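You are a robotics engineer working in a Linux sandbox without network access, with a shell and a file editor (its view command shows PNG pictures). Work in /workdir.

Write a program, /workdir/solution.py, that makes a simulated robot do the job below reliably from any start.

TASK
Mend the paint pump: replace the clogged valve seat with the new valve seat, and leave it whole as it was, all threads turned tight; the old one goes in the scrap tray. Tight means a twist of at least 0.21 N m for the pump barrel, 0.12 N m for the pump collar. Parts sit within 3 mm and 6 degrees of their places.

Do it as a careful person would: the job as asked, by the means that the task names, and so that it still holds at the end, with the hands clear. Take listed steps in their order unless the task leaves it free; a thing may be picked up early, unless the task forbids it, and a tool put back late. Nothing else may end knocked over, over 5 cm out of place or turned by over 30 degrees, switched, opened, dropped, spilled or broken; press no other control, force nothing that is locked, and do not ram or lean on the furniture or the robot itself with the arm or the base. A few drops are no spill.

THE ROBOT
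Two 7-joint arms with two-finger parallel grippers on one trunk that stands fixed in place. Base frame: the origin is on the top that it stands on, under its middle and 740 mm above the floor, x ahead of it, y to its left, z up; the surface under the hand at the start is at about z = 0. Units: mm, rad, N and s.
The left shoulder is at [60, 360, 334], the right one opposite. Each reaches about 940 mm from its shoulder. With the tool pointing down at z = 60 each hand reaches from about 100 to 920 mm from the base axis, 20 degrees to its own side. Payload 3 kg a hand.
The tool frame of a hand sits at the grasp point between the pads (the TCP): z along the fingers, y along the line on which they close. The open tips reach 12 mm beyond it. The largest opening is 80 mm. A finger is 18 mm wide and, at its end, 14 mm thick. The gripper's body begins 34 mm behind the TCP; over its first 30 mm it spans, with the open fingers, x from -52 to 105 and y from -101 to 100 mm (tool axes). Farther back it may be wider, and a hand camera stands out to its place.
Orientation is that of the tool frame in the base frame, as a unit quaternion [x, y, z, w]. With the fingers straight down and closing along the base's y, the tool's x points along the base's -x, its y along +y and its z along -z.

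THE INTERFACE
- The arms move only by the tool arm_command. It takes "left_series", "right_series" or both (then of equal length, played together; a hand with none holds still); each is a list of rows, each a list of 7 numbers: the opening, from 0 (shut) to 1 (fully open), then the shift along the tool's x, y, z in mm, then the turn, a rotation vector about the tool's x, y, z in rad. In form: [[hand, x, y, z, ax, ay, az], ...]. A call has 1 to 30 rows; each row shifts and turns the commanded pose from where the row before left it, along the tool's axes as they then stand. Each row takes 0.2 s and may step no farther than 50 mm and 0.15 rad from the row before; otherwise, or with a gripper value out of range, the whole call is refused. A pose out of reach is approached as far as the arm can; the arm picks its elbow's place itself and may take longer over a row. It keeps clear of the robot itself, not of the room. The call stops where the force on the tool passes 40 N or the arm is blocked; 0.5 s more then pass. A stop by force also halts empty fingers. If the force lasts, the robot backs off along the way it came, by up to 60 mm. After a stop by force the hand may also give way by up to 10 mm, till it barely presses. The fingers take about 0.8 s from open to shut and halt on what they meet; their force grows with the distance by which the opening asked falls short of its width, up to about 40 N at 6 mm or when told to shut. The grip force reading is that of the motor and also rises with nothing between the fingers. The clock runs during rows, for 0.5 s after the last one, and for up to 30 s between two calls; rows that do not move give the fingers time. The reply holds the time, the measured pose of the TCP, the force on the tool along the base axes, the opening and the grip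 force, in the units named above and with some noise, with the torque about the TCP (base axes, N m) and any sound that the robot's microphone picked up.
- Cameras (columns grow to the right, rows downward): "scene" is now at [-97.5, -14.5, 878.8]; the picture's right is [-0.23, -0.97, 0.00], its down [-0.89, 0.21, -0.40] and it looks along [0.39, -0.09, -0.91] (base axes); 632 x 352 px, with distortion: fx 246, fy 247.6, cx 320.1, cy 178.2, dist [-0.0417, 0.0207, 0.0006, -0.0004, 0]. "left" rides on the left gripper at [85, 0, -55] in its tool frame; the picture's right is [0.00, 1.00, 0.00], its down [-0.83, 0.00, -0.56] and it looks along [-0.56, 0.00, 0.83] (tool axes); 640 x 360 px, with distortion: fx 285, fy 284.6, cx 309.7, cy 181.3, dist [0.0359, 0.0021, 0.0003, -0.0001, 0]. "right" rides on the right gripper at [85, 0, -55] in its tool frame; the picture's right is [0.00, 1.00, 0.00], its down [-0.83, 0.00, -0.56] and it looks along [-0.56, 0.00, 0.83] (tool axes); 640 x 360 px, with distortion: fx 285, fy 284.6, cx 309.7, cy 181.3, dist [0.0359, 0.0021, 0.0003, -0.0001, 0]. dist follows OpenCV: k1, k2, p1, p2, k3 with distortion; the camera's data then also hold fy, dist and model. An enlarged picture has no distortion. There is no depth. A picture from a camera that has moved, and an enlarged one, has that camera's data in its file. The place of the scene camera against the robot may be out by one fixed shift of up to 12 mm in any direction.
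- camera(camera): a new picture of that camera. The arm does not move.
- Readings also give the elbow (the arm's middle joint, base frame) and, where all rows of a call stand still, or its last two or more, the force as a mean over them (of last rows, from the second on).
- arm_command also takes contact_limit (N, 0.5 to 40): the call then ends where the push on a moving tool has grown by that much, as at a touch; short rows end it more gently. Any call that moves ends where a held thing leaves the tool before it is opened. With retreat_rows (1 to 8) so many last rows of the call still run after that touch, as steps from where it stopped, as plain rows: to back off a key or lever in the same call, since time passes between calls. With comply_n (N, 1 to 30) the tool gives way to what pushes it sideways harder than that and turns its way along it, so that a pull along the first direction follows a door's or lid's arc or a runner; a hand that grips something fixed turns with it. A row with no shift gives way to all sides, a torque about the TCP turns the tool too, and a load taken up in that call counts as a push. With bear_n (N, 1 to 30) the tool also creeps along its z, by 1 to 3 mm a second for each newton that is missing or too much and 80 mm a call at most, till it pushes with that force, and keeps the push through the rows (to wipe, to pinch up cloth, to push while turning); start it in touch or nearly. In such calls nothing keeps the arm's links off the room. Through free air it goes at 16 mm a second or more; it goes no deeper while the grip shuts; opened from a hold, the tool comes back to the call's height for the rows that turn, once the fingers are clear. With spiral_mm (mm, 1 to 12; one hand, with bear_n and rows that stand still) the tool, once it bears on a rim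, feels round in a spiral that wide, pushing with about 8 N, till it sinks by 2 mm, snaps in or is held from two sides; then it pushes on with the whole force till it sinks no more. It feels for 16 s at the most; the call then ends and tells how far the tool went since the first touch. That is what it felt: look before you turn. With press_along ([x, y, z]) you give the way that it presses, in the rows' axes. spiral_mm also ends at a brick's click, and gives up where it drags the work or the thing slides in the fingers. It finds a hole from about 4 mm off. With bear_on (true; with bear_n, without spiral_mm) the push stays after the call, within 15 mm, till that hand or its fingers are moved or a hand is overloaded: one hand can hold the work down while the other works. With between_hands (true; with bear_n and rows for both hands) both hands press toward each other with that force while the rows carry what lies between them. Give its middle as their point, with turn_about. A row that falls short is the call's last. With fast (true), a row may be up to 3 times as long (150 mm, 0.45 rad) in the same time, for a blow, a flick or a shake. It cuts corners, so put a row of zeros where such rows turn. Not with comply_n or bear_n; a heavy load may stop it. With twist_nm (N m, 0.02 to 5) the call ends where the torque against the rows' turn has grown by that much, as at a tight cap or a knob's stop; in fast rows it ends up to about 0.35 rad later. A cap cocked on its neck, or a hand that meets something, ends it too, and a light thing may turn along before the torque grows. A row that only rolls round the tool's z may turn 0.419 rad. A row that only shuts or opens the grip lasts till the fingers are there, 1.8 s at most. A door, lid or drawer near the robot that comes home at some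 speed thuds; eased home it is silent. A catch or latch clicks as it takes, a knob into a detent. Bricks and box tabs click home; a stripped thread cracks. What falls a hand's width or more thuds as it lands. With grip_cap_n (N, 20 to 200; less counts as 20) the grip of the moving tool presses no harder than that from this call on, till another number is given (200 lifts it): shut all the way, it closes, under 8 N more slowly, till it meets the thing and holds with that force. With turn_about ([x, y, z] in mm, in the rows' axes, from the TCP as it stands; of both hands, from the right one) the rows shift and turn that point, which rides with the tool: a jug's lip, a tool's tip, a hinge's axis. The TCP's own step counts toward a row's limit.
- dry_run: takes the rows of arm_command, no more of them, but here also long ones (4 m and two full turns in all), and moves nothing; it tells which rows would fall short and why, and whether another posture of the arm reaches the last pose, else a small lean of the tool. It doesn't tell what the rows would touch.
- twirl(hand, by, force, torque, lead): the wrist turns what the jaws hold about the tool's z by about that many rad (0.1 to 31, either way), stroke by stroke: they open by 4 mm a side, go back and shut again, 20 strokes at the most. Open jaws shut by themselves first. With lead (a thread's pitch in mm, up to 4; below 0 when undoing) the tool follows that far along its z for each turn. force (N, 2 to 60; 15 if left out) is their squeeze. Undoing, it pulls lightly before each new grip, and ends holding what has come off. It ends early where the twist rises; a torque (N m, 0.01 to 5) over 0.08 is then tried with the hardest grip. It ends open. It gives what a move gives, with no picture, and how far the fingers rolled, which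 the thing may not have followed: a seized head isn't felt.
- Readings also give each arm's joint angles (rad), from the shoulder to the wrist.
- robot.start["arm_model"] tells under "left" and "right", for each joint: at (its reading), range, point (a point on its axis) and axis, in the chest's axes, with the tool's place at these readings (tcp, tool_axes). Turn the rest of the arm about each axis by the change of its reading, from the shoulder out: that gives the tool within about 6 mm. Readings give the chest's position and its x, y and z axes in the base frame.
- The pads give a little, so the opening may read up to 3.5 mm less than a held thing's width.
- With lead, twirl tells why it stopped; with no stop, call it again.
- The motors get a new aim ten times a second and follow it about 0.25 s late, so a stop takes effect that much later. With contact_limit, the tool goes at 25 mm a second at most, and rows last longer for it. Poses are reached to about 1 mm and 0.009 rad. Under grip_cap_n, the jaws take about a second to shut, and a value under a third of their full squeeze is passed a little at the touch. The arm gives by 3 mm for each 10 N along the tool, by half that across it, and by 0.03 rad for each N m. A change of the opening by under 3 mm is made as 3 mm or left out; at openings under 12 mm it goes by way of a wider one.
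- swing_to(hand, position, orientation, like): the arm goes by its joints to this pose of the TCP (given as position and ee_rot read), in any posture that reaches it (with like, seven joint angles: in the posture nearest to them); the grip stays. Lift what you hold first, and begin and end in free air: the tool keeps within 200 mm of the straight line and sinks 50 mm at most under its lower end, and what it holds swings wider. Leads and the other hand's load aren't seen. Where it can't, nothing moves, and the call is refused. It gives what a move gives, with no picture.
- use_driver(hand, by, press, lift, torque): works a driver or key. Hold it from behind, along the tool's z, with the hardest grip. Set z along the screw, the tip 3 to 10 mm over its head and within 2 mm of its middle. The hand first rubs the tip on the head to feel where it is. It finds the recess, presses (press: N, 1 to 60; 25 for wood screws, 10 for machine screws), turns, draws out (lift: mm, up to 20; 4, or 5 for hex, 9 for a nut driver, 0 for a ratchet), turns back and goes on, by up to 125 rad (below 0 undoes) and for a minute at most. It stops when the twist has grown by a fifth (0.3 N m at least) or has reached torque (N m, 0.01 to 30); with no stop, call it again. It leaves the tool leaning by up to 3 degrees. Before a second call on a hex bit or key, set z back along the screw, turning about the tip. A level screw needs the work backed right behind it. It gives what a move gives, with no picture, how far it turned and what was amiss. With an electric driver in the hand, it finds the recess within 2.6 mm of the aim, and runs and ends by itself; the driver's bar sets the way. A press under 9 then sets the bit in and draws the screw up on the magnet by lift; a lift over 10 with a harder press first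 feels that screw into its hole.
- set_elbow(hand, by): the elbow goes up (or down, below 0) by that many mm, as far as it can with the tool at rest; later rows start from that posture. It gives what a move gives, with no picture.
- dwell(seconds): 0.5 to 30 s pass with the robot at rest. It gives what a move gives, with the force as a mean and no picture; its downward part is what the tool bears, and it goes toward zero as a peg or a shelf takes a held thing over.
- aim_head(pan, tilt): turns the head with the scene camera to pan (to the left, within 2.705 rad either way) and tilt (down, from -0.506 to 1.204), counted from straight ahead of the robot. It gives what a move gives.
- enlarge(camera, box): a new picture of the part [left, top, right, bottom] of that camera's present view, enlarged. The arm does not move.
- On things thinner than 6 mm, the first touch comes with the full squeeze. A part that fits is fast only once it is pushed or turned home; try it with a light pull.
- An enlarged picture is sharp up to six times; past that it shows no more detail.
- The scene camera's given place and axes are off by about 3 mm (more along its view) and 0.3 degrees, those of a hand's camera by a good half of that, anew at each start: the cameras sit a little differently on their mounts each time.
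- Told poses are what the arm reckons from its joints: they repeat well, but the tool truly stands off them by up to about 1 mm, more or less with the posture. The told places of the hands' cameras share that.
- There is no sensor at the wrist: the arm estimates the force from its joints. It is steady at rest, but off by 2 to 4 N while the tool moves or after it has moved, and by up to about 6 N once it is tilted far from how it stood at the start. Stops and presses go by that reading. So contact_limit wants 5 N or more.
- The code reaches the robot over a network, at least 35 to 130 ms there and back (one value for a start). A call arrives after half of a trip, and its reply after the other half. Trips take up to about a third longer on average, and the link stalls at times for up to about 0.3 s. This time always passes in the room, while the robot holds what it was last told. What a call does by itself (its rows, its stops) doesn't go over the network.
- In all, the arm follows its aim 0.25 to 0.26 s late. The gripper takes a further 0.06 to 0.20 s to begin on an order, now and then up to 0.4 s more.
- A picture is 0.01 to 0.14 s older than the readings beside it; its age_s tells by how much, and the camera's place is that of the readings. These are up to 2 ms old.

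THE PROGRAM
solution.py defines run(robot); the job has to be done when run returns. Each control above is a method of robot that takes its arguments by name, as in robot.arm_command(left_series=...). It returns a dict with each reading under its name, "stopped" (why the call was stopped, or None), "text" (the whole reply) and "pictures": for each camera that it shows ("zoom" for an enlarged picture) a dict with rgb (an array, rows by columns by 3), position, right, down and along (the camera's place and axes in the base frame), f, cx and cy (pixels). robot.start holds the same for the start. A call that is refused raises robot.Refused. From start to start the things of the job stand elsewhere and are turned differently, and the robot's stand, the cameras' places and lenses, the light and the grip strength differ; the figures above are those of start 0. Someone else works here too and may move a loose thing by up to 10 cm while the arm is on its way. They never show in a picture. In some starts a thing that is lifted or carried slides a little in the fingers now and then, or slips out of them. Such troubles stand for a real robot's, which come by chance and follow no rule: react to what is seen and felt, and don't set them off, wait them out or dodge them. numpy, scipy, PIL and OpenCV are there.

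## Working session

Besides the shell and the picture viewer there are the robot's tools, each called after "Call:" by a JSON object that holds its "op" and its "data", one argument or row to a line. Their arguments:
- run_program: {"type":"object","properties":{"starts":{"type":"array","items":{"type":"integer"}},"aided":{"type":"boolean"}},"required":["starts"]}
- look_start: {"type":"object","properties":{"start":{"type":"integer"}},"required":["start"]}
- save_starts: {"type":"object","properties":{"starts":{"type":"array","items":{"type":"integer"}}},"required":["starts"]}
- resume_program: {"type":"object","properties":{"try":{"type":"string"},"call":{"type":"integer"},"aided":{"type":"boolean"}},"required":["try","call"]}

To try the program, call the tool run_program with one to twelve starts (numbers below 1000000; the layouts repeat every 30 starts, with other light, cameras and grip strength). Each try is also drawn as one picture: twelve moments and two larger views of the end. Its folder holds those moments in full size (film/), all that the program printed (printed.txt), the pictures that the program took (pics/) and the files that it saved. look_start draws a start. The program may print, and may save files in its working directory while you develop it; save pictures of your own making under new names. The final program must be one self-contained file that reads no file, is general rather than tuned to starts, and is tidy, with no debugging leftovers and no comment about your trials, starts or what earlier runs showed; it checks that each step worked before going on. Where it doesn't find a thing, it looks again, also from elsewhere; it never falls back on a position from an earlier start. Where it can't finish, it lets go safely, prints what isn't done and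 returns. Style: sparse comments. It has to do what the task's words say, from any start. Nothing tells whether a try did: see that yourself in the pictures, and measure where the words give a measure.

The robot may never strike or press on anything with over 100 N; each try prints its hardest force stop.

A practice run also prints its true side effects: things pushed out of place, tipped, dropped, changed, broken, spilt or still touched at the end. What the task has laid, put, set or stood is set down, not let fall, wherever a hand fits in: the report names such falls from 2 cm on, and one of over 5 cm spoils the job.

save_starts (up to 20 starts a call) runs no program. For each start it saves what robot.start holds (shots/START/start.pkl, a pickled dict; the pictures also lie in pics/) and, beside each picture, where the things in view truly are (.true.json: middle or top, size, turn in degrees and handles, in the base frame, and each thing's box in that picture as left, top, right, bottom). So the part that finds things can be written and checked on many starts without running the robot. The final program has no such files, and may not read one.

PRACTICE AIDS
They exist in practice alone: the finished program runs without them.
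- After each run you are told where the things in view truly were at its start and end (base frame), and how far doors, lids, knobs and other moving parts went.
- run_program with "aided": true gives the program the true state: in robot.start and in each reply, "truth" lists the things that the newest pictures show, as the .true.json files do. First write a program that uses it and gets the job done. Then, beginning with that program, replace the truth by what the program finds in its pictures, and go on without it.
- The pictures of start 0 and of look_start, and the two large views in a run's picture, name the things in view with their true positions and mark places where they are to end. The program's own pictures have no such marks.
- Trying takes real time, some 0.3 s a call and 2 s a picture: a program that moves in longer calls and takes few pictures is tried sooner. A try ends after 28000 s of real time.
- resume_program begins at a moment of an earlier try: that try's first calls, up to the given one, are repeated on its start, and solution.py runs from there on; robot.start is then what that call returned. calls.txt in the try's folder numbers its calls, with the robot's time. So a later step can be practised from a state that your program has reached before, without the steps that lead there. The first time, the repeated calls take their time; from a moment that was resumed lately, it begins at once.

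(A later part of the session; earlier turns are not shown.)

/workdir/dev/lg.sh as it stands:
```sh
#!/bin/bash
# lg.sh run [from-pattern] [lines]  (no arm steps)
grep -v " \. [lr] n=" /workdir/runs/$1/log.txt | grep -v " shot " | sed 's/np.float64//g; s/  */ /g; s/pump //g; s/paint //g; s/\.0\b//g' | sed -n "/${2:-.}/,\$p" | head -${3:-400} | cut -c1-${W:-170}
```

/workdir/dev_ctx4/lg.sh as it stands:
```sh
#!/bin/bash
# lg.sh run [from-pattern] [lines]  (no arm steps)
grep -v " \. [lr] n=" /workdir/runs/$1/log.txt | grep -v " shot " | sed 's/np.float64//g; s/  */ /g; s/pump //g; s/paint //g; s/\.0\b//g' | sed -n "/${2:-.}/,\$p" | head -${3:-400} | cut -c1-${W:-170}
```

```bash
cd /workdir && cat dev/p5_find.py dev/p3_vis.py dev/p2_shape.py
```

```text
def climb(score, x, steps, rounds=4):
    """Coordinate search with halving steps."""
    x, best = np.array(x, float), score(x)
    for k in range(rounds):
        for move in np.tile(np.kron(np.diag(steps), [[1], [-1]]), (2, 1)) / 2 ** k:
            while (value := score(x + move)) > best:
                x, best = x + move, value
    return x, best


def find_tub(view):
    """A dark lid with spots of paint, on a light table."""
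    light = cv2.GaussianBlur(view.rgb.mean(2), (0, 0), 1.0)
    spots, rim = grid((100, 680, 5), (-480, 480, 5), (0.0, 1)), ring(20)
    dark = (light < 0.58 * np.median(view.sample(light, spots))) * (1 - view.mask(RED))
    inside, outside = (view.sample(dark, spots[:, None] + rim * r + UP * LID).mean(1) for r in (66, 92))
    paint = cv2.dilate(view.mask(TEAL), np.ones((5, 5)))
    paint = view.sample(paint, spots[:, None] + np.vstack([rim * 30, rim * 45, rim * 60]) + UP * LID).max(1)
    score = inside - outside + 0.3 * paint
    return spots[score.argmax()] if score.max() > 0.7 else None


def leaflet_slabs(origin, heading):
    axes = turn(UP * heading)
    return [Slab([(-4, 8), (-212, 212), (0, 308)], origin, axes @ turn([0, 0.53, 0])),
            Slab([(0, 200), (-212, 212), (0, 12)], origin, axes),
            Slab([(100, 200), (-212, 212), (0, 190)], origin, axes)]


def find_leaflet(view):
    """The middle of the leaning sheet's lower edge and the way it faces away from the robot."""
    corners = np.array([(0, -210, 0), (0, 210, 0), (155, 210, 264), (155, -210, 264)], float)
    ways = np.roll(corners, -1, 0) - corners
    along = np.repeat(ways, 16, 0)
    edge = np.repeat(corners, 16, 0) + along * np.tile(np.linspace(0.04, 0.96, 16), 4)[:, None]
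    inside = corners[0] + grid((0.06, 1, 0.11), (0.06, 1, 0.147)) @ ways[:2]
    blue = view.rgb[..., 2] / (view.rgb.sum(2) + 10)
    white = cv2.GaussianBlur(blue * (view.rgb.mean(2) > 0.6 * np.median(view.rgb)), (0, 0), 2)
    table = np.median(view.sample(white, disc(200, 20) + [300, 0, 0]))
    white = np.clip((white - table) / 0.02, 0, 1) * np.clip(view.rgb.mean(2) / np.percentile(view.rgb, 75), 0, 1) ** 2

    def scores(origins, heading, blur):
        axes, origins = turn(UP * heading), origins[:, None]
        pixels = view.project(edge @ axes.T + origins)
        d = view.project((edge + 0.01 * along) @ axes.T + origins) - pixels
        normals = d[..., ::-1] * [1, -1] / np.linalg.norm(d, axis=-1, keepdims=True)
        return view.agreement(pixels, normals, blur).mean(1) + view.sample(white, inside @ axes.T + origins).mean(1)

    spots = grid((200, 680, 8), (-450, 450, 8), (0, 1))
    tries = [(s.max(), [*spots[s.argmax(), :2], heading])
             for heading in np.arange(-0.6, 0.61, 0.05) for s in [scores(spots, heading, 3)]]
    x, score = max((climb(lambda x: scores(at_height(x, 0)[None], x[2], 1.4)[0], x, [4, 4, 0.02])
                    for _, x in sorted(tries)[-4:]), key=lambda t: t[1])
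    return (at_height(x, 0), x[2]) if score > 0.7 else None


def tray_slab(origin, heading, extents=((-65, 65), (-50, 50), (0, 28))):
    return Slab(extents, at_height(origin, 0), turn(UP * heading))


def find_tray(view):
    red = view.mask(RED)
    spots = grid((40, 700, 4), (-520, 520, 4), (0, 1))
    near = view.sample(cv2.blur(red, (15, 15)), spots + UP * 20)
    if near.max() < 0.8:
        return None
    spots = spots[near > 0.5]
    middle = np.median(spots, 0)
    spots = disc(140, 2.5) + middle
    spots = spots[view.sees(spots + UP * 14)]
    vote = view.sample(red, spots) - 0.5

    def score(x):
        return vote @ tray_slab(x, x[2]).hides(spots, view.eye)

    first = max(([*middle[:2], heading] for heading in np.arange(0, np.pi, 0.15)), key=score)
    x, best = climb(score, first, [6, 6, 0.1])
    return (at_height(x, 0), x[2]) if best > 350 else None


def peak_bearing(votes, share):
    """The middle of the highest peak in votes that go once round."""
    bearings = np.arange(len(votes)) * TAU / len(votes)
    near = np.abs(wrap(bearings - bearings[votes.argmax()])) < 0.35
    return bearing(near * np.maximum(votes - share * votes.max(), 0) @ ring(len(votes)))


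def nozzle_heading(views, head):
    points = head.at(19) + ring(628)[:, None] * np.arange(26, 47, 2.0)[:, None]
    votes = 0
    for view in views:
        open_to_view = ~head.hides(points.reshape(-1, 3), view.eye).reshape(points.shape[:2])
        votes += (view.sample(view.mask(TEAL), points) * open_to_view).mean(1) / len(views)
    return peak_bearing(votes, 0.7) if votes.max() > 0.4 else None


def lid_paint(view, tub):
    """By bearing and radius: 1 where the lid shows paint, -1 where it shows none, 0 where it is hidden."""
    points = tub.at(LID) + ring(360)[:, None] * np.arange(30, 75, 2.0)[:, None]
    return (2 * view.sample(view.mask(TEAL), points) - 1) * view.sees(points.reshape(-1, 3)).reshape(360, -1)


def lid_turn(painted, seen):
    votes = np.array([(np.roll(painted, k, 0) * seen).sum() for k in range(360)])
    return peak_bearing(votes, 0.5) if votes.max() > 10 else None

# hue, its spread, least saturation
YELLOW, BROWN, BLUE, TEAL, RED = (51, 14, 0.5), (31, 14, 0.42), (222, 20, 0.35), (180, 22, 0.33), (356, 16, 0.35)


class View:
    """An enlarged picture; `mount` corrects the camera's told place and axes, in its own axes."""

    def __init__(self, picture, mount=np.zeros(6), balance=np.ones(3)):
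        self.rgb, self.balance = np.asarray(picture['rgb'], np.float32), balance
        self.f, self.centre = picture['f'], np.array([picture['cx'], picture['cy']])
        self.told = np.array(picture['position'], float)
        u, _, vt = np.linalg.svd(np.array([picture[k] for k in ('right', 'down', 'along')], float).T)
        self.told_axes = u @ vt
        self.size = np.array(self.rgb.shape[1::-1])
        self.soft = cv2.GaussianBlur(np.sqrt(self.rgb + 12), (0, 0), 1.0)
        self.fields, self.blockers = {}, []
        self.remount(mount)

    def remount(self, mount):
        self.eye = self.told + self.told_axes @ mount[:3]
        self.axes = self.told_axes @ turn(mount[3:])
        return self

    def project(self, points):
        p = (points - self.eye) @ self.axes
        return self.centre + self.f * p[..., :2] / np.maximum(p[..., 2:], 1.0)

    def on_level(self, pixels, z):
        xy = (np.asarray(pixels, float) - self.centre) / self.f
        rays = np.concatenate([xy, np.ones_like(xy[..., :1])], -1) @ self.axes.T
        return self.eye + rays * (z - self.eye[2]) / np.minimum(rays[..., 2:], -1e-3)

    def scale(self, point):
        return self.f / max((point - self.eye) @ self.axes[:, 2], 1.0)

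    def shows(self, pixels, margin=2):
        return ((pixels > margin) & (pixels < self.size - 1 - margin)).all(-1)

    def mask(self, colour):
        hue, spread, least = colour
        rgb = cv2.GaussianBlur(self.rgb, (0, 0), 0.7) * np.float32(self.balance / 255)
        h, s, v = cv2.split(cv2.cvtColor(rgb, cv2.COLOR_RGB2HSV))
        return ((np.abs((h - hue + 180) % 360 - 180) < spread) & (s > least) & (v > 0.08)).astype(np.float32)

    def contrast(self, size):
        """Mask of what is much lighter or darker than the `size` pixels round it."""
        light = self.rgb.mean(2)
        around = cv2.medianBlur(light.astype(np.uint8), 2 * int(np.clip(size / 2, 3, 60)) + 1)
        odd = np.abs(np.log((cv2.GaussianBlur(light, (0, 0), 0.7) + 10) / (around + 10.0))) > 0.2
        return cv2.GaussianBlur(np.float32(odd), (0, 0), size / 30) > 0.3

    def sample(self, image, points):
        return pick(image, self.project(points))

    def field(self, blur):
        """Direction of the edges as a doubled angle, of length near 1 on a clear edge."""
        blur = max(1.0, 2 ** (round(2 * np.log2(blur)) / 2))
        if blur not in self.fields:
            image = cv2.GaussianBlur(self.soft, (0, 0), 0.6 * blur)
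            gx, gy = cv2.Sobel(image, -1, 1, 0), cv2.Sobel(image, -1, 0, 1)
            xx, yy, xy = (gx * gx).sum(2), (gy * gy).sum(2), (gx * gy).sum(2)
            floor = 6 * np.median(xx + yy) + 0.6 / blur ** 2
            self.fields[blur] = np.dstack([xx - yy, 2 * xy]) / (xx + yy + floor)[..., None]
        return self.fields[blur]

    def sees(self, points, but=None):
        seen = self.shows(self.project(points)) & ((points - self.eye) @ self.axes[:, 2] > 5)
        for blocker in self.blockers:
            if getattr(blocker, 'solid', self) is not but:
                seen &= ~blocker.hides(points, self.eye)
        return seen

    def trace(self, body):
        """The visible outline: points in the body's axes, their pixels and the normals there."""
        local, along = body.solid.outline((self.eye - body.foot) @ body.axes)
        points = local @ body.axes.T + body.foot
        pixels = self.project(points)
        d = self.project(points + 0.05 * along @ body.axes.T) - pixels
        normals = d[:, ::-1] * [1, -1] / (np.linalg.norm(d, axis=1)[:, None] + 1e-9)
        keep = self.sees(points, body.solid)
        return local[keep], pixels[keep], normals[keep]

    def match(self, body, shifts=np.zeros((1, 3)), slack=0.0):
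        """How well the outline lies on edges (at most 1), for each shift of the body."""
        local, _, normals = self.trace(body)
        if len(local) < 20:
            return np.zeros(len(shifts))
        every = 1 + len(local) * len(shifts) // 250000
        points = (local @ body.axes.T + body.foot)[::every]
        blur = slack * self.scale(points.mean(0))
        return self.agreement(self.project(points + shifts[:, None]), normals[::every], blur).mean(1)

    def agreement(self, pixels, normals, blur):
        x, y = np.moveaxis(normals, -1, 0)
        return (pick(self.field(max(1.0, blur)), pixels) * np.stack([x * x - y * y, 2 * x * y], -1)).sum(-1)

    def edges(self, pixels, normals, reach):
        """Offset of the nearest clear edge along each normal, and how far it can be trusted."""
        t = np.arange(-np.ceil(reach) - 2, np.ceil(reach) + 2.1, 0.5)
        along = normals[:, ::-1] * [1, -1]
        line = pixels[:, None] + normals[:, None] * t[:, None]
        line = sum(pick(self.soft, line + k * along[:, None]) for k in (-1.5, 0, 1.5)) / 3
        rise = np.linalg.norm(line[:, 4:] - line[:, :-4], axis=2)
        t = t[2:-2]
        peak = (rise[:, 1:-1] >= rise[:, :-2]) & (rise[:, 1:-1] > rise[:, 2:])
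        merit = peak * np.sqrt(rise[:, 1:-1]) * np.exp(-(t[1:-1] / reach) ** 2)
        i, k = np.arange(len(pixels)), merit.argmax(1) + 1
        a, b, c = rise[i, k - 1], rise[i, k], rise[i, k + 1]
        offset = t[k] + 0.25 * np.clip((c - a) / np.maximum(2 * b - a - c, 1e-6), -1, 1)
        return offset, peak.any(1) * b ** 2 / (b ** 2 + 0.5 ** 2)


def pick(image, pixels):
    flat = pixels.reshape(-1, 2).astype(np.float32)
    padded = np.pad(flat, ((0, -len(flat) % 256), (0, 0))).reshape(-1, 256, 2)
    values = cv2.remap(image, padded, None, cv2.INTER_LINEAR)
    return values.reshape(-1, *image.shape[2:])[:len(flat)].reshape(pixels.shape[:-1] + image.shape[2:])


def fit(scene, spread, reaches=(1.2, 0.8, 0.5, 0.35, 0.35)):
    """Find the x, near 0 within `spread`, that lays the outlines on the edges.

    scene(x) yields pairs of a view and a body.
    """
    spread = np.array(spread, float)
    x = np.zeros(len(spread))
    for reach in reaches:
        traces, gaps, trust = [], [], []
        for view, body in scene(x):
            local, pixels, normals = view.trace(body)
            traces.append((local, pixels, normals))
            if len(local):
                span = np.clip(reach * view.scale(body.at(local[:, 2].mean())), 1.5, 14)
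                offset, weight = view.edges(pixels, normals, span)
                gaps.append(offset)
                trust.append(np.c_[weight, np.full(len(local), 0.35 * span)])
        if not gaps:
            break
        gaps, (weight, width) = np.concatenate(gaps), np.vstack(trust).T
        slope = np.array([np.concatenate([
            ((view.project(local @ body.axes.T + body.foot) - pixels) * normals).sum(1)
            for (view, body), (local, pixels, normals) in zip(scene(x + d), traces)])
            for d in np.diag(spread) * 0.01]).T * 100
        step = np.zeros(len(x))
        for k in range(6):
            w = 0.3 * weight / width ** 2 / (1 + ((gaps - slope @ step) / (width * (1 + (k < 2)))) ** 2) ** 2
            step = np.linalg.solve(slope.T * w @ slope + np.eye(len(x)), slope.T * w @ gaps - x / spread)
        x = x + step * spread
    return x


def place(view, body, radius):
    """The body at its best level shift within `radius`, and how well it matches there."""
    while radius > 0.8:
        step = max(0.35, radius / 14)
        shifts = disc(radius, step)
        body = body.moved(shifts[view.match(body, shifts, slack=0.6 * step).argmax()])
        radius = 2 * step
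    body = body.moved([*fit(lambda x: [(view, body.moved([*x, 0]))], [1, 1], (0.7, 0.45, 0.35)), 0])
    return body, view.match(body)[0]


def on_axis(view, body, rises, play):
    """The body at the best of the rises along its axis, with `play` to the sides, and how well it matches."""
    body = body.moved(UP * rises[view.match(body, rises[:, None] * UP, 0.5).argmax()])

    def posed(x):
        return body.moved(x[:3], [*x[3:], 0])

    body = posed(fit(lambda x: [(view, posed(x))], [play, play, 2, play / 20, play / 20]))
    return body, view.match(body)[0]


class Camera:
    def __init__(self, robot, name):
        self.robot, self.name, self.frame = robot, name, None
        self.mount, self.balance = np.zeros(6), np.ones(3)

    def take_frame(self, origin=np.zeros(3), axes=LEVEL):
        """A plain picture tells where points, given from this origin in these axes, fall in the view."""
        picture = dict(self.robot.camera(camera=self.name)['pictures'][self.name])
        picture['position'] = np.array(picture['position']) - origin
        for key in ('position', 'right', 'down', 'along'):
            picture[key] = np.array(picture[key]) @ axes
        self.frame = View(picture)

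    def enlarge(self, point, radius):
        size = self.frame.size
        half = size * np.clip(radius * self.frame.scale(point) / size[1], 1 / 12, 0.5)
        middle = np.clip(self.frame.project(point), half, size - half)
        reply = self.robot.enlarge(camera=self.name, box=[int(round(v)) for v in (*(middle - half), *(middle + half))])
        LOG.shot(self.name, reply)  # debug
        return View(reply['pictures']['zoom'], self.mount, self.balance)

    def set_white(self, views, tub):
        """Take the colour cast from the grey lid."""
        points = tub.at(LID) + disc(72, 4)
        grey = np.median(np.vstack([view.sample(view.rgb, points)[view.sees(points)] for view in views]), 0) + 1
        self.balance = grey.mean() / grey
        LOG('white', self.name, self.balance)  # debug
        for view in views:
            view.balance = self.balance

class Solid:
    """A turned shape, from closed (radius, height) profiles that run upward on the outside."""
    GRAIN = 4

    def __init__(self, *profiles):
        self.profiles = [np.array(p, float) for p in profiles]
        self.radius, self.height = np.vstack(self.profiles).max(0)
        size = (np.array([self.height, self.radius]) * self.GRAIN + 6).astype(int)
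        body = np.zeros(size, np.uint8)
        for p in self.profiles:
            cv2.fillPoly(body, [np.round((p + [0, 0.5]) * self.GRAIN).astype(np.int32)], 1)
        self.body = cv2.erode(body, np.ones((3, 3), np.uint8)) > 0
        rims = []
        for r, z in np.unique(np.vstack(self.profiles), axis=0):
            a = np.linspace(0, TAU, int(min(5 * r, 100 + r)), endpoint=False)
            c, s = np.cos(a), np.sin(a)
            rims.append(np.c_[r * c, r * s, z + 0 * a, -s, c, 0 * a])
        self.rims = np.vstack(rims)

    def carrying(self, other, height):
        return Solid(*self.profiles, *(p + [0, height] for p in other.profiles))

    def hides(self, points, eye):
        rays = eye - points
        far = np.linalg.norm(rays, axis=1)[:, None]
        rays = rays / far
        span = np.hypot(self.radius, self.height / 2)
        middle = ((UP * self.height / 2 - points) * rays).sum(1)[:, None]
        first, last = np.clip(middle - span, 0.6, far), np.clip(middle + span, 0.6, far)
        p = points[:, None] + rays[:, None] * (first + np.linspace(0, 1, 44) ** 1.6 * (last - first))[..., None]
        rows = np.clip((p[..., 2] + 0.5) * self.GRAIN + 0.5, 0, self.body.shape[0] - 1).astype(int)
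        cols = np.minimum(np.hypot(p[..., 0], p[..., 1]) * self.GRAIN + 0.5, self.body.shape[1] - 1)
        return self.body[rows, cols.astype(int)].any(1)

    def outline(self, eye):
        """Points and directions of the rims and flanks that show from `eye`, in the shape's axes."""
        lines = [self.rims]
        for p in self.profiles:
            for (r0, z0), (r1, z1) in zip(p, p[1:]):
                if z1 - z0 < 2:
                    continue
                c = (r0 + (r1 - r0) / (z1 - z0) * (eye[2] - z0)) / max(norm(eye[:2]), 1e-6)
                t = np.linspace(0.1, 0.9, int(min(z1 - z0, 40)))[:, None]
                for side in (1, -1) if abs(c) < 1 else ():
                    out = toward(bearing(eye) + side * np.arccos(c))
                    a, b = out * r0 + UP * z0, out * r1 + UP * z1
                    lines.append(np.c_[a + t * (b - a), np.tile(unit(b - a), (len(t), 1))])
        lines = np.vstack(lines)
        lines = lines[~self.hides(lines[:, :3], eye)]
        return lines[:, :3], lines[:, 3:]


def beyond(sides):
    """Signed distance from a box, given the distances past each pair of its faces."""
    return np.linalg.norm(np.maximum(sides, 0), axis=-1) + np.minimum(sides.max(-1), 0)


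class Body:
    """A turned shape at a place."""

    def __init__(self, solid, foot, axes=LEVEL):
        self.solid, self.foot, self.axes = solid, np.array(foot, float), axes

    def at(self, height):
        return self.foot + self.axes[:, 2] * height

    def middle(self):
        return self.at(self.solid.height / 2)

    def upright(self):
        return lean(self.axes) < 0.4

    def moved(self, shift, tilt=(0, 0, 0), pivot=0.0):
        axes = turn(tilt) @ self.axes
        return Body(self.solid, self.at(pivot) + shift - axes[:, 2] * pivot, axes)

    def skin(self):
        return self.solid.rims[::4, :3] @ self.axes.T + self.foot

    def hides(self, points, eye):
        return self.solid.hides((points - self.foot) @ self.axes, (eye - self.foot) @ self.axes)

    def gap(self, points):
        p = (points - self.foot) @ self.axes
        r, z = np.hypot(p[:, 0], p[:, 1]), p[:, 2]
        return np.min([beyond(np.c_[r - q[:, 0].max(), np.maximum(z - q[:, 1].max(), q[:, 1].min() - z)])
                       for q in self.solid.profiles], 0)


def resting(solid, pivot, point, tilt, heading):
    """A body that lies on `point` with the height `pivot` of its axis over it, its top tilted toward `heading`."""
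    axes = turn(UP * heading) @ turn([0, tilt, 0])
    lowest = (np.vstack(solid.profiles) @ [-np.sin(tilt), np.cos(tilt)]).min()
    return Body(solid, at_height(point - axes[:, 2] * pivot, point[2] - lowest), axes)


class Slab:
    """A box, from its extents along its own axes."""

    def __init__(self, extents, origin=np.zeros(3), axes=LEVEL):
        self.extents, self.origin, self.axes = np.array(extents, float), origin, axes
        self.middle, self.half = origin + axes @ self.extents.mean(1), np.ptp(self.extents, axis=1) / 2

    def gap(self, points):
        return beyond(np.abs((points - self.middle) @ self.axes) - self.half)

    def hides(self, points, eye):
        start, rays = (points - self.middle) @ self.axes, (eye - points) @ self.axes + 1e-9
        a, b = (-self.half - start) / rays, (self.half - start) / rays
        return np.maximum(np.minimum(a, b).max(1), 0) < np.minimum(np.maximum(a, b).min(1), 1)

    def skin(self, step):
        lines = [np.linspace(-1, 1, int(np.ceil(2 * h / step)) + 1) for h in self.half]
        grid = np.stack(np.meshgrid(*lines), -1).reshape(-1, 3)
        return self.middle + grid[np.abs(grid).max(1) == 1] * self.half @ self.axes.T


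class Balls:
    def __init__(self, centres, radii):
        self.centres, self.radii = centres, radii

    def gap(self, points):
        return (np.linalg.norm(points[:, None] - self.centres, axis=2) - self.radii).min(1)


def drum(radius, low, high):
    return [(0, low), (radius, low), (radius, high), (0, high)]


LID, BOSS, NECK, TRAY_FLOOR = 124.0, 132.0, 144.0, 4.0
PITCH, THREAD, SUNK = 3.0, 9.5, 98.0
TUB = Solid([(0, 106), (78.7, 106), (78.7, 123.3), (0, 124)],
            [(0, 124), (22.8, 124), (21.9, 132), (0, 132)],
            [(8.5, 132), (15.4, 132), (15.4, 142.2), (13.2, 144), (8.5, 144)])
POT = Solid(drum(77, 0, 106))
SEAT = Solid([(5.5, 0), (7.2, 0), (8.1, 1), (8.1, 8), (12.4, 8), (12.4, 11), (9.2, 11), (9.2, 19), (8.3, 20),
              (5.5, 20)])
POPPET = Solid([(0, 0), (4.1, 0), (5.2, 1), (5.2, 6), (7.7, 6), (7.7, 16), (6, 18), (0, 18)])
CAGE = Solid([(0, 23), (9.7, 23), (9.7, 0), (12.45, 0), (12.45, 25.5), (11.1, 27), (0, 27)],
             [(0, 27), (6.9, 27), (6.9, 33), (5.35, 35), (0, 35)])
SPRING = Solid([(8.3, 0), (10, 0), (10, 30), (8.3, 30)])
BARREL = Solid([(0, 12), (15.5, 12), (15.5, 0), (19.4, 0), (19.4, 82), (0, 82)], drum(21.9, 82, 98))
HEAD = Solid(drum(15, 0, 24), drum(18, 24, 28))
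BASE = Solid(drum(100, 0, 420))
STAND = [Body(Solid(drum(55, 0, 85)), np.zeros(3)), Slab([(-110, 75), (-29, 29), (85, 112)])]
MAST, TABLE = Body(Solid(drum(36, 112, 800)), np.zeros(3)), Slab([(-900, 2000), (-2000, 2000), (-100, 0)])
```

```bash
cd /workdir && cat dev/st.sh; grep TROUBLE runs/030_*/log.txt | cut -c1-230; bash dev/st.sh 030 "set on" | head -150
```

```text
#!/bin/bash
# st.sh run from-pattern : one line per stroke
W=220 dev/lg.sh $1 "$2" 2000 | awk '/ give /{g=$0; sub(/^ *[0-9.]+ /,"",g)} / twist /{tw=$0; sub(/^ *[0-9.]+ twist/,"",tw)} / tub \[/{t=$0; sub(/.*tub., /,"",t); sub(/, 0\)\]/,"",t)} / barrel \[/{b=$0; sub(/.*barrel., \[[^]]*\], /,"",b); sub(/,.*/,"",b)} / stroke /{print $0,"|",g,"|",tw,"|",t,b} /TROUBLE|DRY|set on|nozzle|pull/{print}'
runs/030_start10/log.txt: 714.3 TROUBLE the barrel does not go over the parts ['mend:1878', 'put_on_barrel:1793']
runs/030_start16/log.txt: 966.9 TROUBLE the collar does not come tight ['mend:1880', 'tighten:1825']
runs/030_start2/log.txt: 447.4 TROUBLE a part slipped from the right hand ['mend:1876', 'insert:1530', 'fetch:1500', 'take:1379', 'lift:1400', 'nudge:672', 'command:633', 'check_grip:645']
runs/030_start2/log.txt: 531.8 TROUBLE there is no room to set the new seat down ['mend:1876', 'insert:1530', 'fetch:1507', 'carry:1437']
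runs/030_start2/log.txt: 636.6 TROUBLE a part slipped from the left hand ['mend:1876', 'insert:1528', 'stand_up:1487', '<genexpr>:1487', 'set_down:1476', 'carry:1431', 'reach:938', 'travel:691', 'go:666', 'move:659', 'command:633'
runs/030_start2/log.txt: 730.9 TROUBLE there is no room to set the new seat down ['mend:1876', 'insert:1528', 'stand_up:1487', '<genexpr>:1487', 'set_down:1476', 'carry:1437']
runs/030_start4/log.txt:1301.8 TROUBLE the collar does not come tight ['mend:1880', 'tighten:1825']
runs/030_start5/log.txt: 903.7 TROUBLE the collar does not come tight ['mend:1880', 'tighten:1825']
runs/030_start5/log.txt:1255.3 TROUBLE the collar does not come tight ['mend:1880', 'tighten:1825']
runs/030_start6/log.txt: 701.2 TROUBLE the barrel does not go over the parts ['mend:1878', 'put_on_barrel:1793']
runs/030_start9/log.txt: 928.3 TROUBLE the collar does not come tight ['mend:1880', 'tighten:1825']grep: /workdir/runs/030/log.txt: No such file or directory
```

```bash
cd /workdir && cat dev/lg.sh dev/lf.sh; for s in 1 14 18; do echo == $s; bash dev/st.sh 030_start$s "set on" | cut -c1-190; done
```

```text
#!/bin/bash
# lg.sh run [from-pattern] [lines]  (no arm steps)
grep -v " \. [lr] n=" /workdir/runs/$1/log.txt | grep -v " shot " | sed 's/np.float64//g; s/  */ /g; s/pump //g; s/paint //g; s/\.0\b//g' | sed -n "/${2:-.}/,\$p" | head -${3:-400} | cut -c1-${W:-170}
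#!/bin/bash
# lf.sh run t0 t1 (all lines in a time span)
awk -v a=$2 -v b=$3 '$1+0>=a && $1+0<=b' /workdir/runs/$1/log.txt | sed 's/np.float64//g; s/  */ /g; s/pump //g; s/paint //g; s/\.0\b//g' | cut -c1-${W:-190}
== 1
 601.8 barrel set on 9.157773319170587
 616 stroke [-150. 0.4 0.6] rise 7.81 7.58 |  |  -0.04 [-3.6 -1.8 8.3] | [300, 50, 72], -90 -95
 640.2 stroke [-150. 0.2 0.6] rise 6.45 6.21 | give [0. 0.] draw [-0.5 -0.35] |  0.3 [1.3 0.4 3.1] | [300, 50, 72], -90 115
 660.2 stroke [-150. -0.2 0.4] rise 5.17 5.08 | give [-0.3 0.1] draw [-0.64 -0.33] |  0.07 [-2.9 -4.1 0.9] | [300, 50, 72], -90 -36
 679.4 stroke [-150. 0.2 0.7] rise 3.82 3.59 | give [-0.4 -0. ] draw [-0.62 -0.3 ] |  0.05 [1.7 0.2 1.1] | [300, 50, 72], -90 174
 699.8 stroke [-150. -0.2 0.5] rise 2.57 2.59 | give [-0.4 0.1] draw [-0.68 -0.42] |  0.18 [ 1.6 -1.3 8.4] | [300, 50, 72], -90 24
 719.6 stroke [-150. 0.1 0.5] rise 1.34 1.37 | give [-0.2 -0. ] draw [-0.78 -0.39] |  0.31 [-2.8 -0.1 6.1] | [300, 50, 72], -90 -126
 733.6 stroke [-28.5 -0.1 0.5] rise 1.07 0.98 | give [-0.4 0.1] draw [-0.18 -0.15] |  0.01 [ 1.9 -1.4 5.3] | [300, 50, 72], -90 -154
 746.8 stroke [-20.1 -0.1 0.4] rise 0.96 1.12 | give [-0.5 0.2] draw [-0.18 -0.11] |  -0.11 [-1.8 2.5 7.5] | [300, 50, 72], -90 -175
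 760.8 stroke [-20.1 0.2 0.6] rise 0.84 0.93 | give [-0.4 0.1] draw [-0.14 -0.06] |  0.2 [-0.4 0.4 4.4] | [300, 50, 72], -90 165
 774.1 stroke [-20.1 -0. 0.5] rise 0.67 0.66 | give [0. 0.] draw [-0.15 -0.13] |  -0.16 [-3.4 1.7 8.6] | [300, 50, 72], -90 145
 787.2 stroke [-20.1 -0. 0.5] rise 0.48 0.44 | give [-0.2 0.1] draw [-0.16 -0.09] |  -0.11 [-1.9 1. 8.9] | [300, 50, 72], -90 125
 801.3 stroke [-20.1 -0.1 0.4] rise 0.36 0.47 | give [-0.3 0.1] draw [-0.16 -0.09] |  0.13 [-1.5 -0.3 5.4] | [300, 50, 72], -90 105
 813.3 stroke [-20.1 0.2 0.6] rise 0.2 0.22 | give [-0.3 0.1] draw [-0.15 -0.08] |  -0.01 [-0.5 3.9 4.1] | [300, 50, 72], -90 86
 831 stroke [-20.1 -0.1 0.6] rise 0 -0.13 | give [-0.8 0.1] draw [-0.18 -0.07] |  0.13 [-0.8 2.6 6. ] | [300, 50, 72], -90 66
 849 stroke [-20.1 -1. -0.4] rise 0 -0.19 | give [-0.1 0. ] draw [-0.18 -0.1 ] |  0.58 [-1.8 7.4 6.2] | [300, 50, 72], -91 54
 860.8 stroke [-20.1 -2.9 -3.3] rise 0 0.02 | give [-0.3 0.1] draw [-0.18 -0.06] |  0.37 [-0.4 7.3 7.7] | [301, 51, 72], -94 51
 872.6 stroke [-20.1 -10.4 -13.7] rise 0 -0.11 | give [-0.7 0.3] draw [-0.27 -0.19] |  0.94 [0. 2.2 6.1] | [300, 50, 72], -104 41
 884.6 stroke [ 24. 0.4 -13.4] rise 0.13 -0.04 | give [ 0.3 -0.3] draw [-1.31 -0.38] |  -0.44 [3.1 4.5 0.2] | [300, 50, 72], -104 64
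 904.4 stroke [-20.1 0. -13.3] rise 0 -0.09 | give [0. 0.] draw [-0.16 -0.04] |  0.3 [-2.7 1.7 5.8] | [300, 50, 72], -104 45
 920 stroke [-20.1 -3.3 -16.7] rise 0 0 | give [-1.1 0.1] draw [-0.15 -0.03] |  0.51 [1.5 1.7 4.6] | [299, 49, 72], -107 38
 939.7 stroke [-20.1 -1.1 -17.7] rise 0 -0.03 | give [-0.7 0.3] draw [0.03 0.13] |  0.58 [4.9 5.5 9.8] | [299, 48, 72], -108 37
 951.2 stroke [-20.1 -2.4 -20.2] rise 0 -0.15 | give [ 0.2 -0.1] draw [0.03 0.27] |  0.26 [4.7 5.1 5.5] | [300, 46, 72], -110 35
 969 stroke [-20.1 -4.5 -24.6] rise 0 -0.23 | give [0. 0.] draw [-0.14 0.47] |  0.29 [5. 3.8 4.5] | [301, 46, 72], -115 30
 981.6 stroke [ 35. 2. -22.6] rise 0.32 0.42 | give [ 0.3 -0.4] draw [-2.77 3.27] |  -0.18 [ 5. -0.6 -3.8] | [302, 48, 72], -113 65
 995.6 stroke [-20.1 -0.1 -22.7] rise 0.12 0.06 | give [-0.1 0.3] draw [-0.39 0.2 ] |  0.17 [-5.4 1.1 14.6] | [302, 48, 72], -113 45
1006.5 stroke [-20.1 -0. -22.7] rise 0 -0.04 | give [-0.1 -0. ] draw [-0.41 0.2 ] |  0.18 [-1. 3.1 7.7] | [302, 48, 72], -113 32
1018.4 stroke [-20.1 -4. -26.7] rise 0 -0.09 | give [ 0.2 -0.1] draw [-0.36 0.16] |  -0.11 [-3.2 -3.8 8.1] | [303, 49, 72], -117 28
1029.5 stroke [-20.1 -10.4 -37.1] rise 0 -0.05 | give [-0.1 0. ] draw [-0.55 0.02] |  0.58 [-0.8 2.5 5.4] | [304, 50, 72], -127 18
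1043.4 stroke [ 47.4 4.1 -33. ] rise 0.26 0.03 | give [ 0. -0.6] draw [-5.74 -1.02] |  -0.29 [ 5.7 3. -3.5] | [301, 51, 72], -123 64
1054.8 stroke [-20.1 -0.1 -33. ] rise 0.11 0.15 | give [-0.1 -0. ] draw [-0.29 -0.2 ] |  -0.13 [-1.6 4.4 7.4] | [301, 51, 72], -123 44
1066.5 stroke [-20.1 -0. -33.1] rise 0 -0.15 | give [-0.2 0.1] draw [-0.28 -0.2 ] |  0.18 [2. 1.7 5.3] | [301, 51, 72], -123 26
1078.4 stroke [-20.1 -2.8 -35.9] rise 0 0.16 | give [-0.5 -0. ] draw [-0.32 -0.18] |  0.76 [-3.2 1.4 8.6] | [302, 52, 72], -126 19
1090.1 stroke [-20.1 -8.3 -44.1] rise 0 -0.33 | give [ 0.1 -0. ] draw [-0.39 -0.31] |  0.53 [1. 1.4 3.6] | [304, 53, 72], -134 11
1110.8 stroke [ 54.5 6.7 -37.4] rise 0.34 0.19 | give [ 0. -0.6] draw [-4.63 -3.27] |  -0.12 [ 0.4 5.2 -5.3] | [300, 51, 72], -128 65
1122.4 stroke [-20.1 -0.1 -37.5] rise 0.16 0.14 | give [0. 0.] draw [-0.11 -0.14] |  -0.09 [-2.1 1.7 5.1] | [300, 51, 72], -128 45
1133.5 stroke [-20.1 -0. -37.5] rise 0 -0.21 | give [0.1 0. ] draw [-0.1 -0.15] |  0 [-1.9 -0.3 9.3] | [300, 51, 72], -128 26
1145.4 stroke [-20.1 -3.2 -40.7] rise 0 0.02 | give [-0.3 0. ] draw [-0.13 -0.17] |  0.43 [-2.1 2.4 8.4] | [301, 51, 72], -131 14
1156.9 stroke [-20.1 -4.7 -45.4] rise 0 -0.08 | give [-0.7 0.2] draw [-0.27 -0.26] |  0.82 [-0.3 3.7 4.7] | [300, 51, 72], -136 10
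1167.9 stroke [ -8.6 -0.8 -46.2] rise 0 -0.14 | give [-0.4 0.2] draw [-0.08 -0.07] |  0.24 [2.1 2.9 2.7] | [301, 51, 72], -136 9
1179.1 stroke [ -8.6 -0.4 -46.6] rise 0 -0.11 | give [-0.4 0.1] draw [-0.12 -0.07] |  0.19 [1.1 3.2 4.5] | [301, 51, 72], -137 8
1192 stroke [ -8.6 -2.2 -48.8] rise 0 -0.03 | give [-0.4 0.1] draw [-0.12 -0.07] |  0.28 [2.1 3.7 0.6] | [301, 50, 72], -139 6
1205.6 stroke [ -8.6 -0.5 -49.3] rise 0 -0.06 | give [-0.1 -0. ] draw [-0.12 -0.04] |  0.11 [-1.4 3.3 4.6] | [301, 50, 72], -139 6
1216.7 stroke [ -8.6 -2.4 -51.7] rise 0.02 0.2 | give [-0.4 0.2] draw [-0.13 -0.06] |  0.46 [-0.9 1.1 2.1] | [301, 51, 72], -142 3
1230.2 stroke [ -8.6 -3.2 -54.9] rise 0 -0.03 | give [-0.2 0. ] draw [-0.14 -0.07] |  0.88 [-3.7 0.9 5.6] | [302, 52, 72], -145 0
1243.4 stroke [-20.1 -3.2 -58.1] rise 0 -0.04 | give [-0.6 -0.7] draw [-0.43 -0.3 ] |  0.26 [-4.7 -0.4 9.2] | [303, 52, 72], -148 -3
1261.5 stroke [-20.1 -10.7 -68.8] rise 0.01 0.21 | give [-0.4 0.1] draw [-0.6 -0.34] |  0.68 [-1.4 3.6 10. ] | [304, 54, 72], -159 -14
1267.7 nozzle [-156.67 -69.24 -89.21] [ 1.03 -0.01 255.28] 0.77 [('head', [286, 45, 270], -156, 0)]
== 14
 724 barrel set on 9.602611669997515
 733.2 stroke [-70. -0.1 -0.1] rise 8.98 8.9 |  |  0.1 [-2.6 4.4 0.6] | [300, 150, 72], -90 -97
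 753.4 stroke [-70. 0.2 -0.2] rise 8.43 8.51 | give [0. 0.] draw [0.36 0.52] |  0.09 [-3.6 3.8 3.6] | [300, 150, 72], -90 -167
 768.6 stroke [-70. 0. -0.2] rise 7.83 7.78 | give [ 0.2 -0.1] draw [0.32 0.53] |  0.13 [-5.7 3.3 4.1] | [300, 150, 72], -90 123
 784 stroke [-70. -0. -0.2] rise 7.21 7.12 | give [-0.3 0.1] draw [0.28 0.55] |  0.07 [-2.3 4.5 2.7] | [300, 150, 72], -90 54
 799.2 stroke [-70. 0. -0.2] rise 6.7 6.87 | give [0.3 0.2] draw [0.2 0.44] |  -0.02 [-2.8 1.8 7.7] | [300, 150, 72], -90 -16
 816.4 stroke [-70. 0. -0.1] rise 6.08 6 | give [-0.7 0.3] draw [0.21 0.58] |  0.07 [-4.9 0.1 6.4] | [300, 150, 72], -90 -85
 833.6 stroke [-70. -0.2 -0.4] rise 5.51 5.54 | give [-0.7 -0.7] draw [0.32 0.48] |  0.05 [-2.3 5.6 5.5] | [300, 150, 72], -90 -155
 852.8 stroke [-70. 0.2 -0.2] rise 4.95 5.02 | give [-0.3 0.1] draw [0.22 0.53] |  0.11 [-5.4 4. 7.1] | [300, 150, 72], -90 135
 875.5 stroke [-70. 0.2 -0.1] rise 4.39 4.43 | give [ 0.1 -0.2] draw [0.3 0.48] |  -0.02 [-4.7 0.9 8.6] | [300, 150, 72], -90 65
 892.9 stroke [-70. -0.1 -0.1] rise 3.84 3.91 | give [ 0.2 -0.1] draw [0.32 0.49] |  0.09 [-5.6 2.4 7.4] | [300, 150, 72], -90 -4
 908 stroke [-70. -0.1 -0.2] rise 3.18 3 | give [ 0.4 -0.3] draw [0.27 0.43] |  0.05 [-2.7 1.1 6.8] | [300, 150, 72], -90 -74
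 923.2 stroke [-70. -0. -0.3] rise 2.61 2.65 | give [-0.4 0.2] draw [0.23 0.6 ] |  -0.03 [-3. 0.2 4.7] | [300, 150, 72], -90 -144
 938.1 stroke [-70. -0. -0.3] rise 1.99 1.91 | give [0. 0.] draw [0.25 0.49] |  -0.07 [-2.9 1.9 1.6] | [300, 150, 72], -90 146
 957.6 stroke [-70. -0. -0.3] rise 1.29 1.01 | give [0.9 1.2] draw [0.31 0.51] |  -0.03 [-6. -4.3 6.9] | [300, 150, 72], -90 77
 969.7 stroke [-22.9 -0. -0.3] rise 1.05 0.93 | give [0. 0.1] draw [0.05 0.16] |  -0.09 [-4.5 -0.5 5.4] | [300, 150, 72], -90 54
 981.4 stroke [-20.1 0.2 -0.2] rise 0.9 0.94 | give [ 0.3 -0.4] draw [0.04 0.12] |  -0.19 [-3.7 -1.3 4.8] | [300, 150, 72], -90 34
 999.4 stroke [-20.1 0.1 -0.1] rise 0.78 0.9 | give [-0.4 0.2] draw [0.08 0.1 ] |  -0.04 [-1.6 -3.1 8.3] | [300, 150, 72], -90 15
1013.1 stroke [-20.1 -0.1 -0.1] rise 0.65 0.73 | give [-0.3 0.2] draw [0.07 0.15] |  0 [-3.1 -1.3 7.8] | [300, 150, 72], -90 -4
1024.8 stroke [-20.1 -0.2 -0.3] rise 0.48 0.46 | give [-0.1 0. ] draw [0.04 0.15] |  0.16 [-2.5 -1. 4.8] | [300, 150, 72], -90 -24
1036.4 stroke [-20.1 -3.7 -4.1] rise 0.42 0.62 | give [0. 0.] draw [0.07 0.1 ] |  0.72 [-6.3 1.5 9.2] | [302, 152, 72], -94 -31
1056.1 stroke [-20.1 -0.7 -4.7] rise 0.43 0.83 | give [0. 0.] draw [-0.16 -0.14] |  0.78 [-5.6 -0.4 8.8] | [302, 152, 72], -95 -32
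1067.9 stroke [-20.1 -2. -6.7] rise 0.42 0.74 | give [-0.1 -0.2] draw [-0.23 -0.14] |  0.51 [-3.2 2.1 4.5] | [304, 153, 72], -97 -34
1080 stroke [-20.1 -15.8 -22.6] rise 0.42 0.52 | give [0.1 0. ] draw [-0.4 -0.34] |  0.77 [-4.1 -2.1 4. ] | [304, 153, 72], -113 -50
1092.6 stroke [ 32.9 3.9 -18.6] rise 0.67 0.68 | give [-0.3 0.6] draw [-3.24 -1.72] |  0.08 [-1.6 0.4 0.4] | [300, 152, 72], -109 -16
1106.3 stroke [-20.1 0. -18.6] rise 0.46 0.36 | give [-0.3 0.1] draw [ 0.05 -0.19] |  0.3 [-6.2 1.2 10.6] | [300, 152, 72], -109 -35
1118 stroke [-20.1 -7. -25.6] rise 0.37 0.41 | give [ 0.1 -0.1] draw [ 0.1 -0.17] |  0.94 [-1.9 -0.3 7.4] | [302, 152, 72], -116 -53
1130.7 stroke [ 36. 4.7 -20.9] rise 0.69 0.84 | give [-0.3 -0.1] draw [-1.53 -1.73] |  0.01 [-0.3 -0.8 -3.9] | [301, 151, 72], -111 -17
1142.4 stroke [-20.1 -0. -20.9] rise 0.52 0.51 | give [-0.3 0. ] draw [-0.12 0. ] |  0.16 [-4.5 0.1 5.4] | [301, 151, 72], -111 -36
1154.3 stroke [-20.1 -5.7 -26.7] rise 0.4 0.39 | give [ 0.6 -0.2] draw [-0.09 -0.01] |  0.5 [-2.1 3.1 4.2] | [303, 151, 72], -117 -54
1170.5 stroke [ 37. 0.9 -25.7] rise 0.71 0.73 | give [-0.1 0.4] draw [-2.26 0.08] |  -0.03 [ 2.9 -3. 0.4] | [302, 151, 72], -116 -16
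1183.7 stroke [-20.1 -0. -25.7] rise 0.58 0.66 | give [-0.3 -0.1] draw [-0.19 0.04] |  -0.07 [-4.2 -1.3 5.1] | [302, 151, 72], -116 -35
1197.7 stroke [-20.1 -1.2 -27. ] rise 0.49 0.65 | give [-0.3 0.1] draw [-0.23 -0. ] |  0.33 [1.7 1.6 1.1] | [303, 151, 72], -117 -54
1208.5 stroke [-20.1 -8.6 -35.5] rise 0.45 0.57 | give [ 0.2 -0.1] draw [-0.32 0.03] |  0.83 [-3.3 -2.1 6.1] | [305, 151, 72], -126 -63
1221.3 stroke [ 45.8 3.4 -32.1] rise 0.85 0.98 | give [-0.5 1. ] draw [-4.9 -0.05] |  0.07 [ 4.3 -1.3 0.2] | [303, 153, 72], -122 -17
1237.2 stroke [-20.1 -0. -32.1] rise 0.67 0.64 | give [-0.4 0.1] draw [-0.39 -0.36] |  0.1 [-3.2 3.7 10.3] | [303, 153, 72], -122 -36
1249 stroke [-20.1 -0.2 -32.4] rise 0.53 0.58 | give [-0.2 0.1] draw [-0.38 -0.36] |  0.22 [-3.4 0.8 3.1] | [304, 153, 72], -122 -55
1262.9 stroke [-20.1 -3.2 -35.6] rise 0.41 0.45 | give [0. 0.1] draw [-0.4 -0.39] |  0.68 [-0.7 -3.1 4.2] | [304, 153, 72], -126 -63
1274.9 stroke [-20.1 -3.2 -38.8] rise 0.38 0.65 | give [ 0.2 -0.2] draw [-0.43 -0.27] |  0.24 [-5.9 5.4 9.3] | [306, 155, 72], -129 -66
1286.3 stroke [ -8.6 -6.9 -45.6] rise 0.36 0.35 | give [ 0.2 -0.2] draw [-0.28 -0.22] |  0.74 [-0.9 -0.3 0.7] | [306, 154, 72], -136 -73
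1297.4 stroke [-20.1 -18.3 -63.9] rise 0.42 0.58 | give [-0.1 0. ] draw [-0.78 -0.49] |  0.5 [-1.8 2.3 7.6] | [307, 153, 72], -154 -91
1303.3 nozzle [-153.39 -64.5 -90.9 ] [ 0.08 0.91 255.31] 0.78 [('head', [288, 144, 270], -153, 0)]
== 18
 612.5 barrel set on 9.135904024529452
 626.2 stroke [-150. -0.1 -0.3] rise 7.92 7.98 |  |  0.04 [ 3.2 2.7 -4.1] | [300, 150, 72], -90 -97
 650.2 stroke [-150. -0. -0.4] rise 6.67 6.69 | give [ 0.1 -0. ] draw [0.36 0.2 ] |  0.17 [-0.9 1.5 4.7] | [300, 150, 72], -90 112
 671.6 stroke [-150. -0. -0.4] rise 5.46 5.55 | give [ 0.1 -0.9] draw [0.3 0.16] |  0.02 [-3.2 0.9 5.1] | [300, 150, 72], -90 -38
 690.3 stroke [-150. 0. -0.4] rise 4.27 4.42 | give [ 0.6 -0.3] draw [0.29 0.17] |  0 [-4.9 -1.4 0.5] | [300, 150, 72], -90 172
 709.7 stroke [-150. -0. -0.4] rise 3.01 2.97 | give [ 0.5 -0.3] draw [0.4 0.2] |  -0.03 [-4.5 -0.5 0.3] | [300, 150, 72], -90 21
 729.4 stroke [-150. -0. -0.4] rise 1.79 1.87 | give [ 0.5 -0.2] draw [0.17 0.14] |  0 [-4.9 0.6 0.8] | [300, 150, 72], -90 -129
 744.4 stroke [-82.9 0.1 -0.3] rise 1.08 1.02 | give [ 0.3 -0.2] draw [0.21 0.32] |  0.06 [-3.2 -0.4 10.5] | [300, 150, 72], -90 148
 755.1 stroke [-20.1 -0.1 -0.4] rise 0.95 1.03 | give [ 0.3 -0.2] draw [0.05 0.03] |  -0.48 [1.5 2.3 6.4] | [300, 150, 72], -90 127
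 767.6 stroke [-20.1 0.1 -0.3] rise 0.7 0.5 | give [ 0. -0.1] draw [0.07 0.04] |  -0.32 [ 4. -0.9 1.8] | [300, 150, 72], -90 107
 782.3 stroke [-20.1 -0. -0.4] rise 0.49 0.41 | give [ 0.1 -0.1] draw [0.08 0.05] |  -0.35 [1.6 4.6 6. ] | [300, 150, 72], -90 88
 794.1 stroke [-20.1 -0.1 -0.5] rise 0.35 0.4 | give [ 0.4 -0.2] draw [0.05 0.04] |  -0.13 [-2.2 4.3 6.1] | [300, 150, 72], -90 68
 805 stroke [-20.1 0.1 -0.4] rise 0.2 0.24 | give [ 0.5 -0.3] draw [0.05 0.04] |  0.03 [0.5 1.5 2.8] | [300, 150, 72], -90 53
 816.6 stroke [-20.1 -7.8 -8.2] rise 0.06 -0.03 | give [ 0.4 -0.1] draw [0.08 0.04] |  0.21 [2.4 0.4 3.2] | [302, 150, 72], -98 44
 829.1 stroke [18.5 4.2 -3.9] rise 0.18 0.18 | give [ 0.1 -0.1] draw [-1.54 0.25] |  -0.77 [ 1.3 -0.2 -4.6] | [300, 150, 72], -94 62
 839.9 stroke [14.2 1.2 -2.8] rise 0.27 0.23 | give [ 0.3 -0.3] draw [0.75 0.15] |  -0.76 [ 0.6 0.1 -7.9] | [300, 150, 72], -92 76
 850.9 stroke [13.1 0.1 -2.7] rise 0.39 0.41 | give [ 0.4 -0.3] draw [1.18 0.4 ] |  -0.61 [ 2.2 4.8 -6.5] | [300, 150, 72], -92 89
 861.4 stroke [13. -0.2 -2.9] rise 0.48 0.44 | give [ 0.4 -0.1] draw [1.34 0.48] |  -0.53 [-0.6 -0.9 -1.3] | [300, 150, 72], -92 102
 872.5 stroke [-8.6 0.2 -2.8] rise 0.49 0.68 | give [ 0.5 -0.3] draw [0.06 0.02] |  -0.34 [-2.1 2. 9. ] | [300, 150, 72], -92 94
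 885.1 stroke [-8.6 -0.1 -2.8] rise 0.37 0.27 | give [ 0.7 -0.3] draw [0.06 0.03] |  -0.3 [-3.5 2.3 0.7] | [300, 150, 72], -92 85
 896.2 stroke [-8.6 0.1 -2.7] rise 0.3 0.32 | give [-0. 0.1] draw [0.06 0.03] |  -0.55 [ 3.2 -1.1 3.1] | [300, 150, 72], -92 76
 906.8 stroke [-8.6 -0. -2.7] rise 0.27 0.35 | give [ 0.3 -0.2] draw [0.07 0.04] |  -0.37 [0.2 0.6 1.1] | [300, 150, 72], -92 68
 917.4 stroke [-8.6 0.1 -2.7] rise 0.2 0.22 | give [-0. -0.] draw [0.06 0.03] |  -0.17 [ 0.8 -1. 0.5] | [300, 150, 72], -92 61
 930.2 stroke [-8.6 -0.1 -2.8] rise 0.16 0.22 | give [ 0.4 -0.2] draw [0.07 0.03] |  -0.12 [-0.3 -1.1 2.3] | [300, 150, 72], -92 53
 940.8 stroke [-8.6 -3.4 -6.2] rise 0.08 0.01 | give [0.1 0. ] draw [0.06 0.03] |  0.26 [0. 0.9 1.3] | [299, 149, 72], -96 46
 954 stroke [-20.1 -1.4 -7.6] rise 0.02 0.22 | give [ 0.1 -0.1] draw [0.23 0.11] |  0.09 [ 0.1 0. 10.6] | [300, 149, 72], -98 45
 970 stroke [-20.1 -10. -17.5] rise 0.04 0.28 | give [ 0.2 -0.1] draw [0.15 0.12] |  0.64 [-0.1 2.9 4.6] | [301, 151, 72], -108 35
 975.5 nozzle [-108.25 -18.42 -90.42] [ 0. 0.79 255.73] 0.79 [('head', [294, 132, 270], -108, 0)]
```

```bash
cd /workdir && ls runs | tr '\n' ' '; echo; ls runs/030_start18; grep -n "def tighten" -A45 dev/a1.py | head -120
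```

```text
002_start1 003_start0 004_start0 005_start0 006_start0 007_start0 008_start0 009_start0 010_start0 011_start0 012_start0 013_start0 013_start5 013_start7 013_start8 014_start0 015_start0 016_start0 017_start0 018_start11 018_start15 018_start19 018_start30 018_start35 018_start37 018_start38 018_start60 018_start65 018_start67 018_start68 018_start9 020_start1 021_start0 022_start0 023_start0 023_start3 024_start0 025_start0 025_start2 025_start3 025_start7 026_start2 027_start2 028_start0 028_start10 028_start2 028_start4 029_start10 030_start1 030_start10 030_start14 030_start16 030_start18 030_start2 030_start4 030_start5 030_start6 030_start9 
calls.txt
film
film.png
log.txt
pics
printed.txt
shots.pkl
solution.py
```

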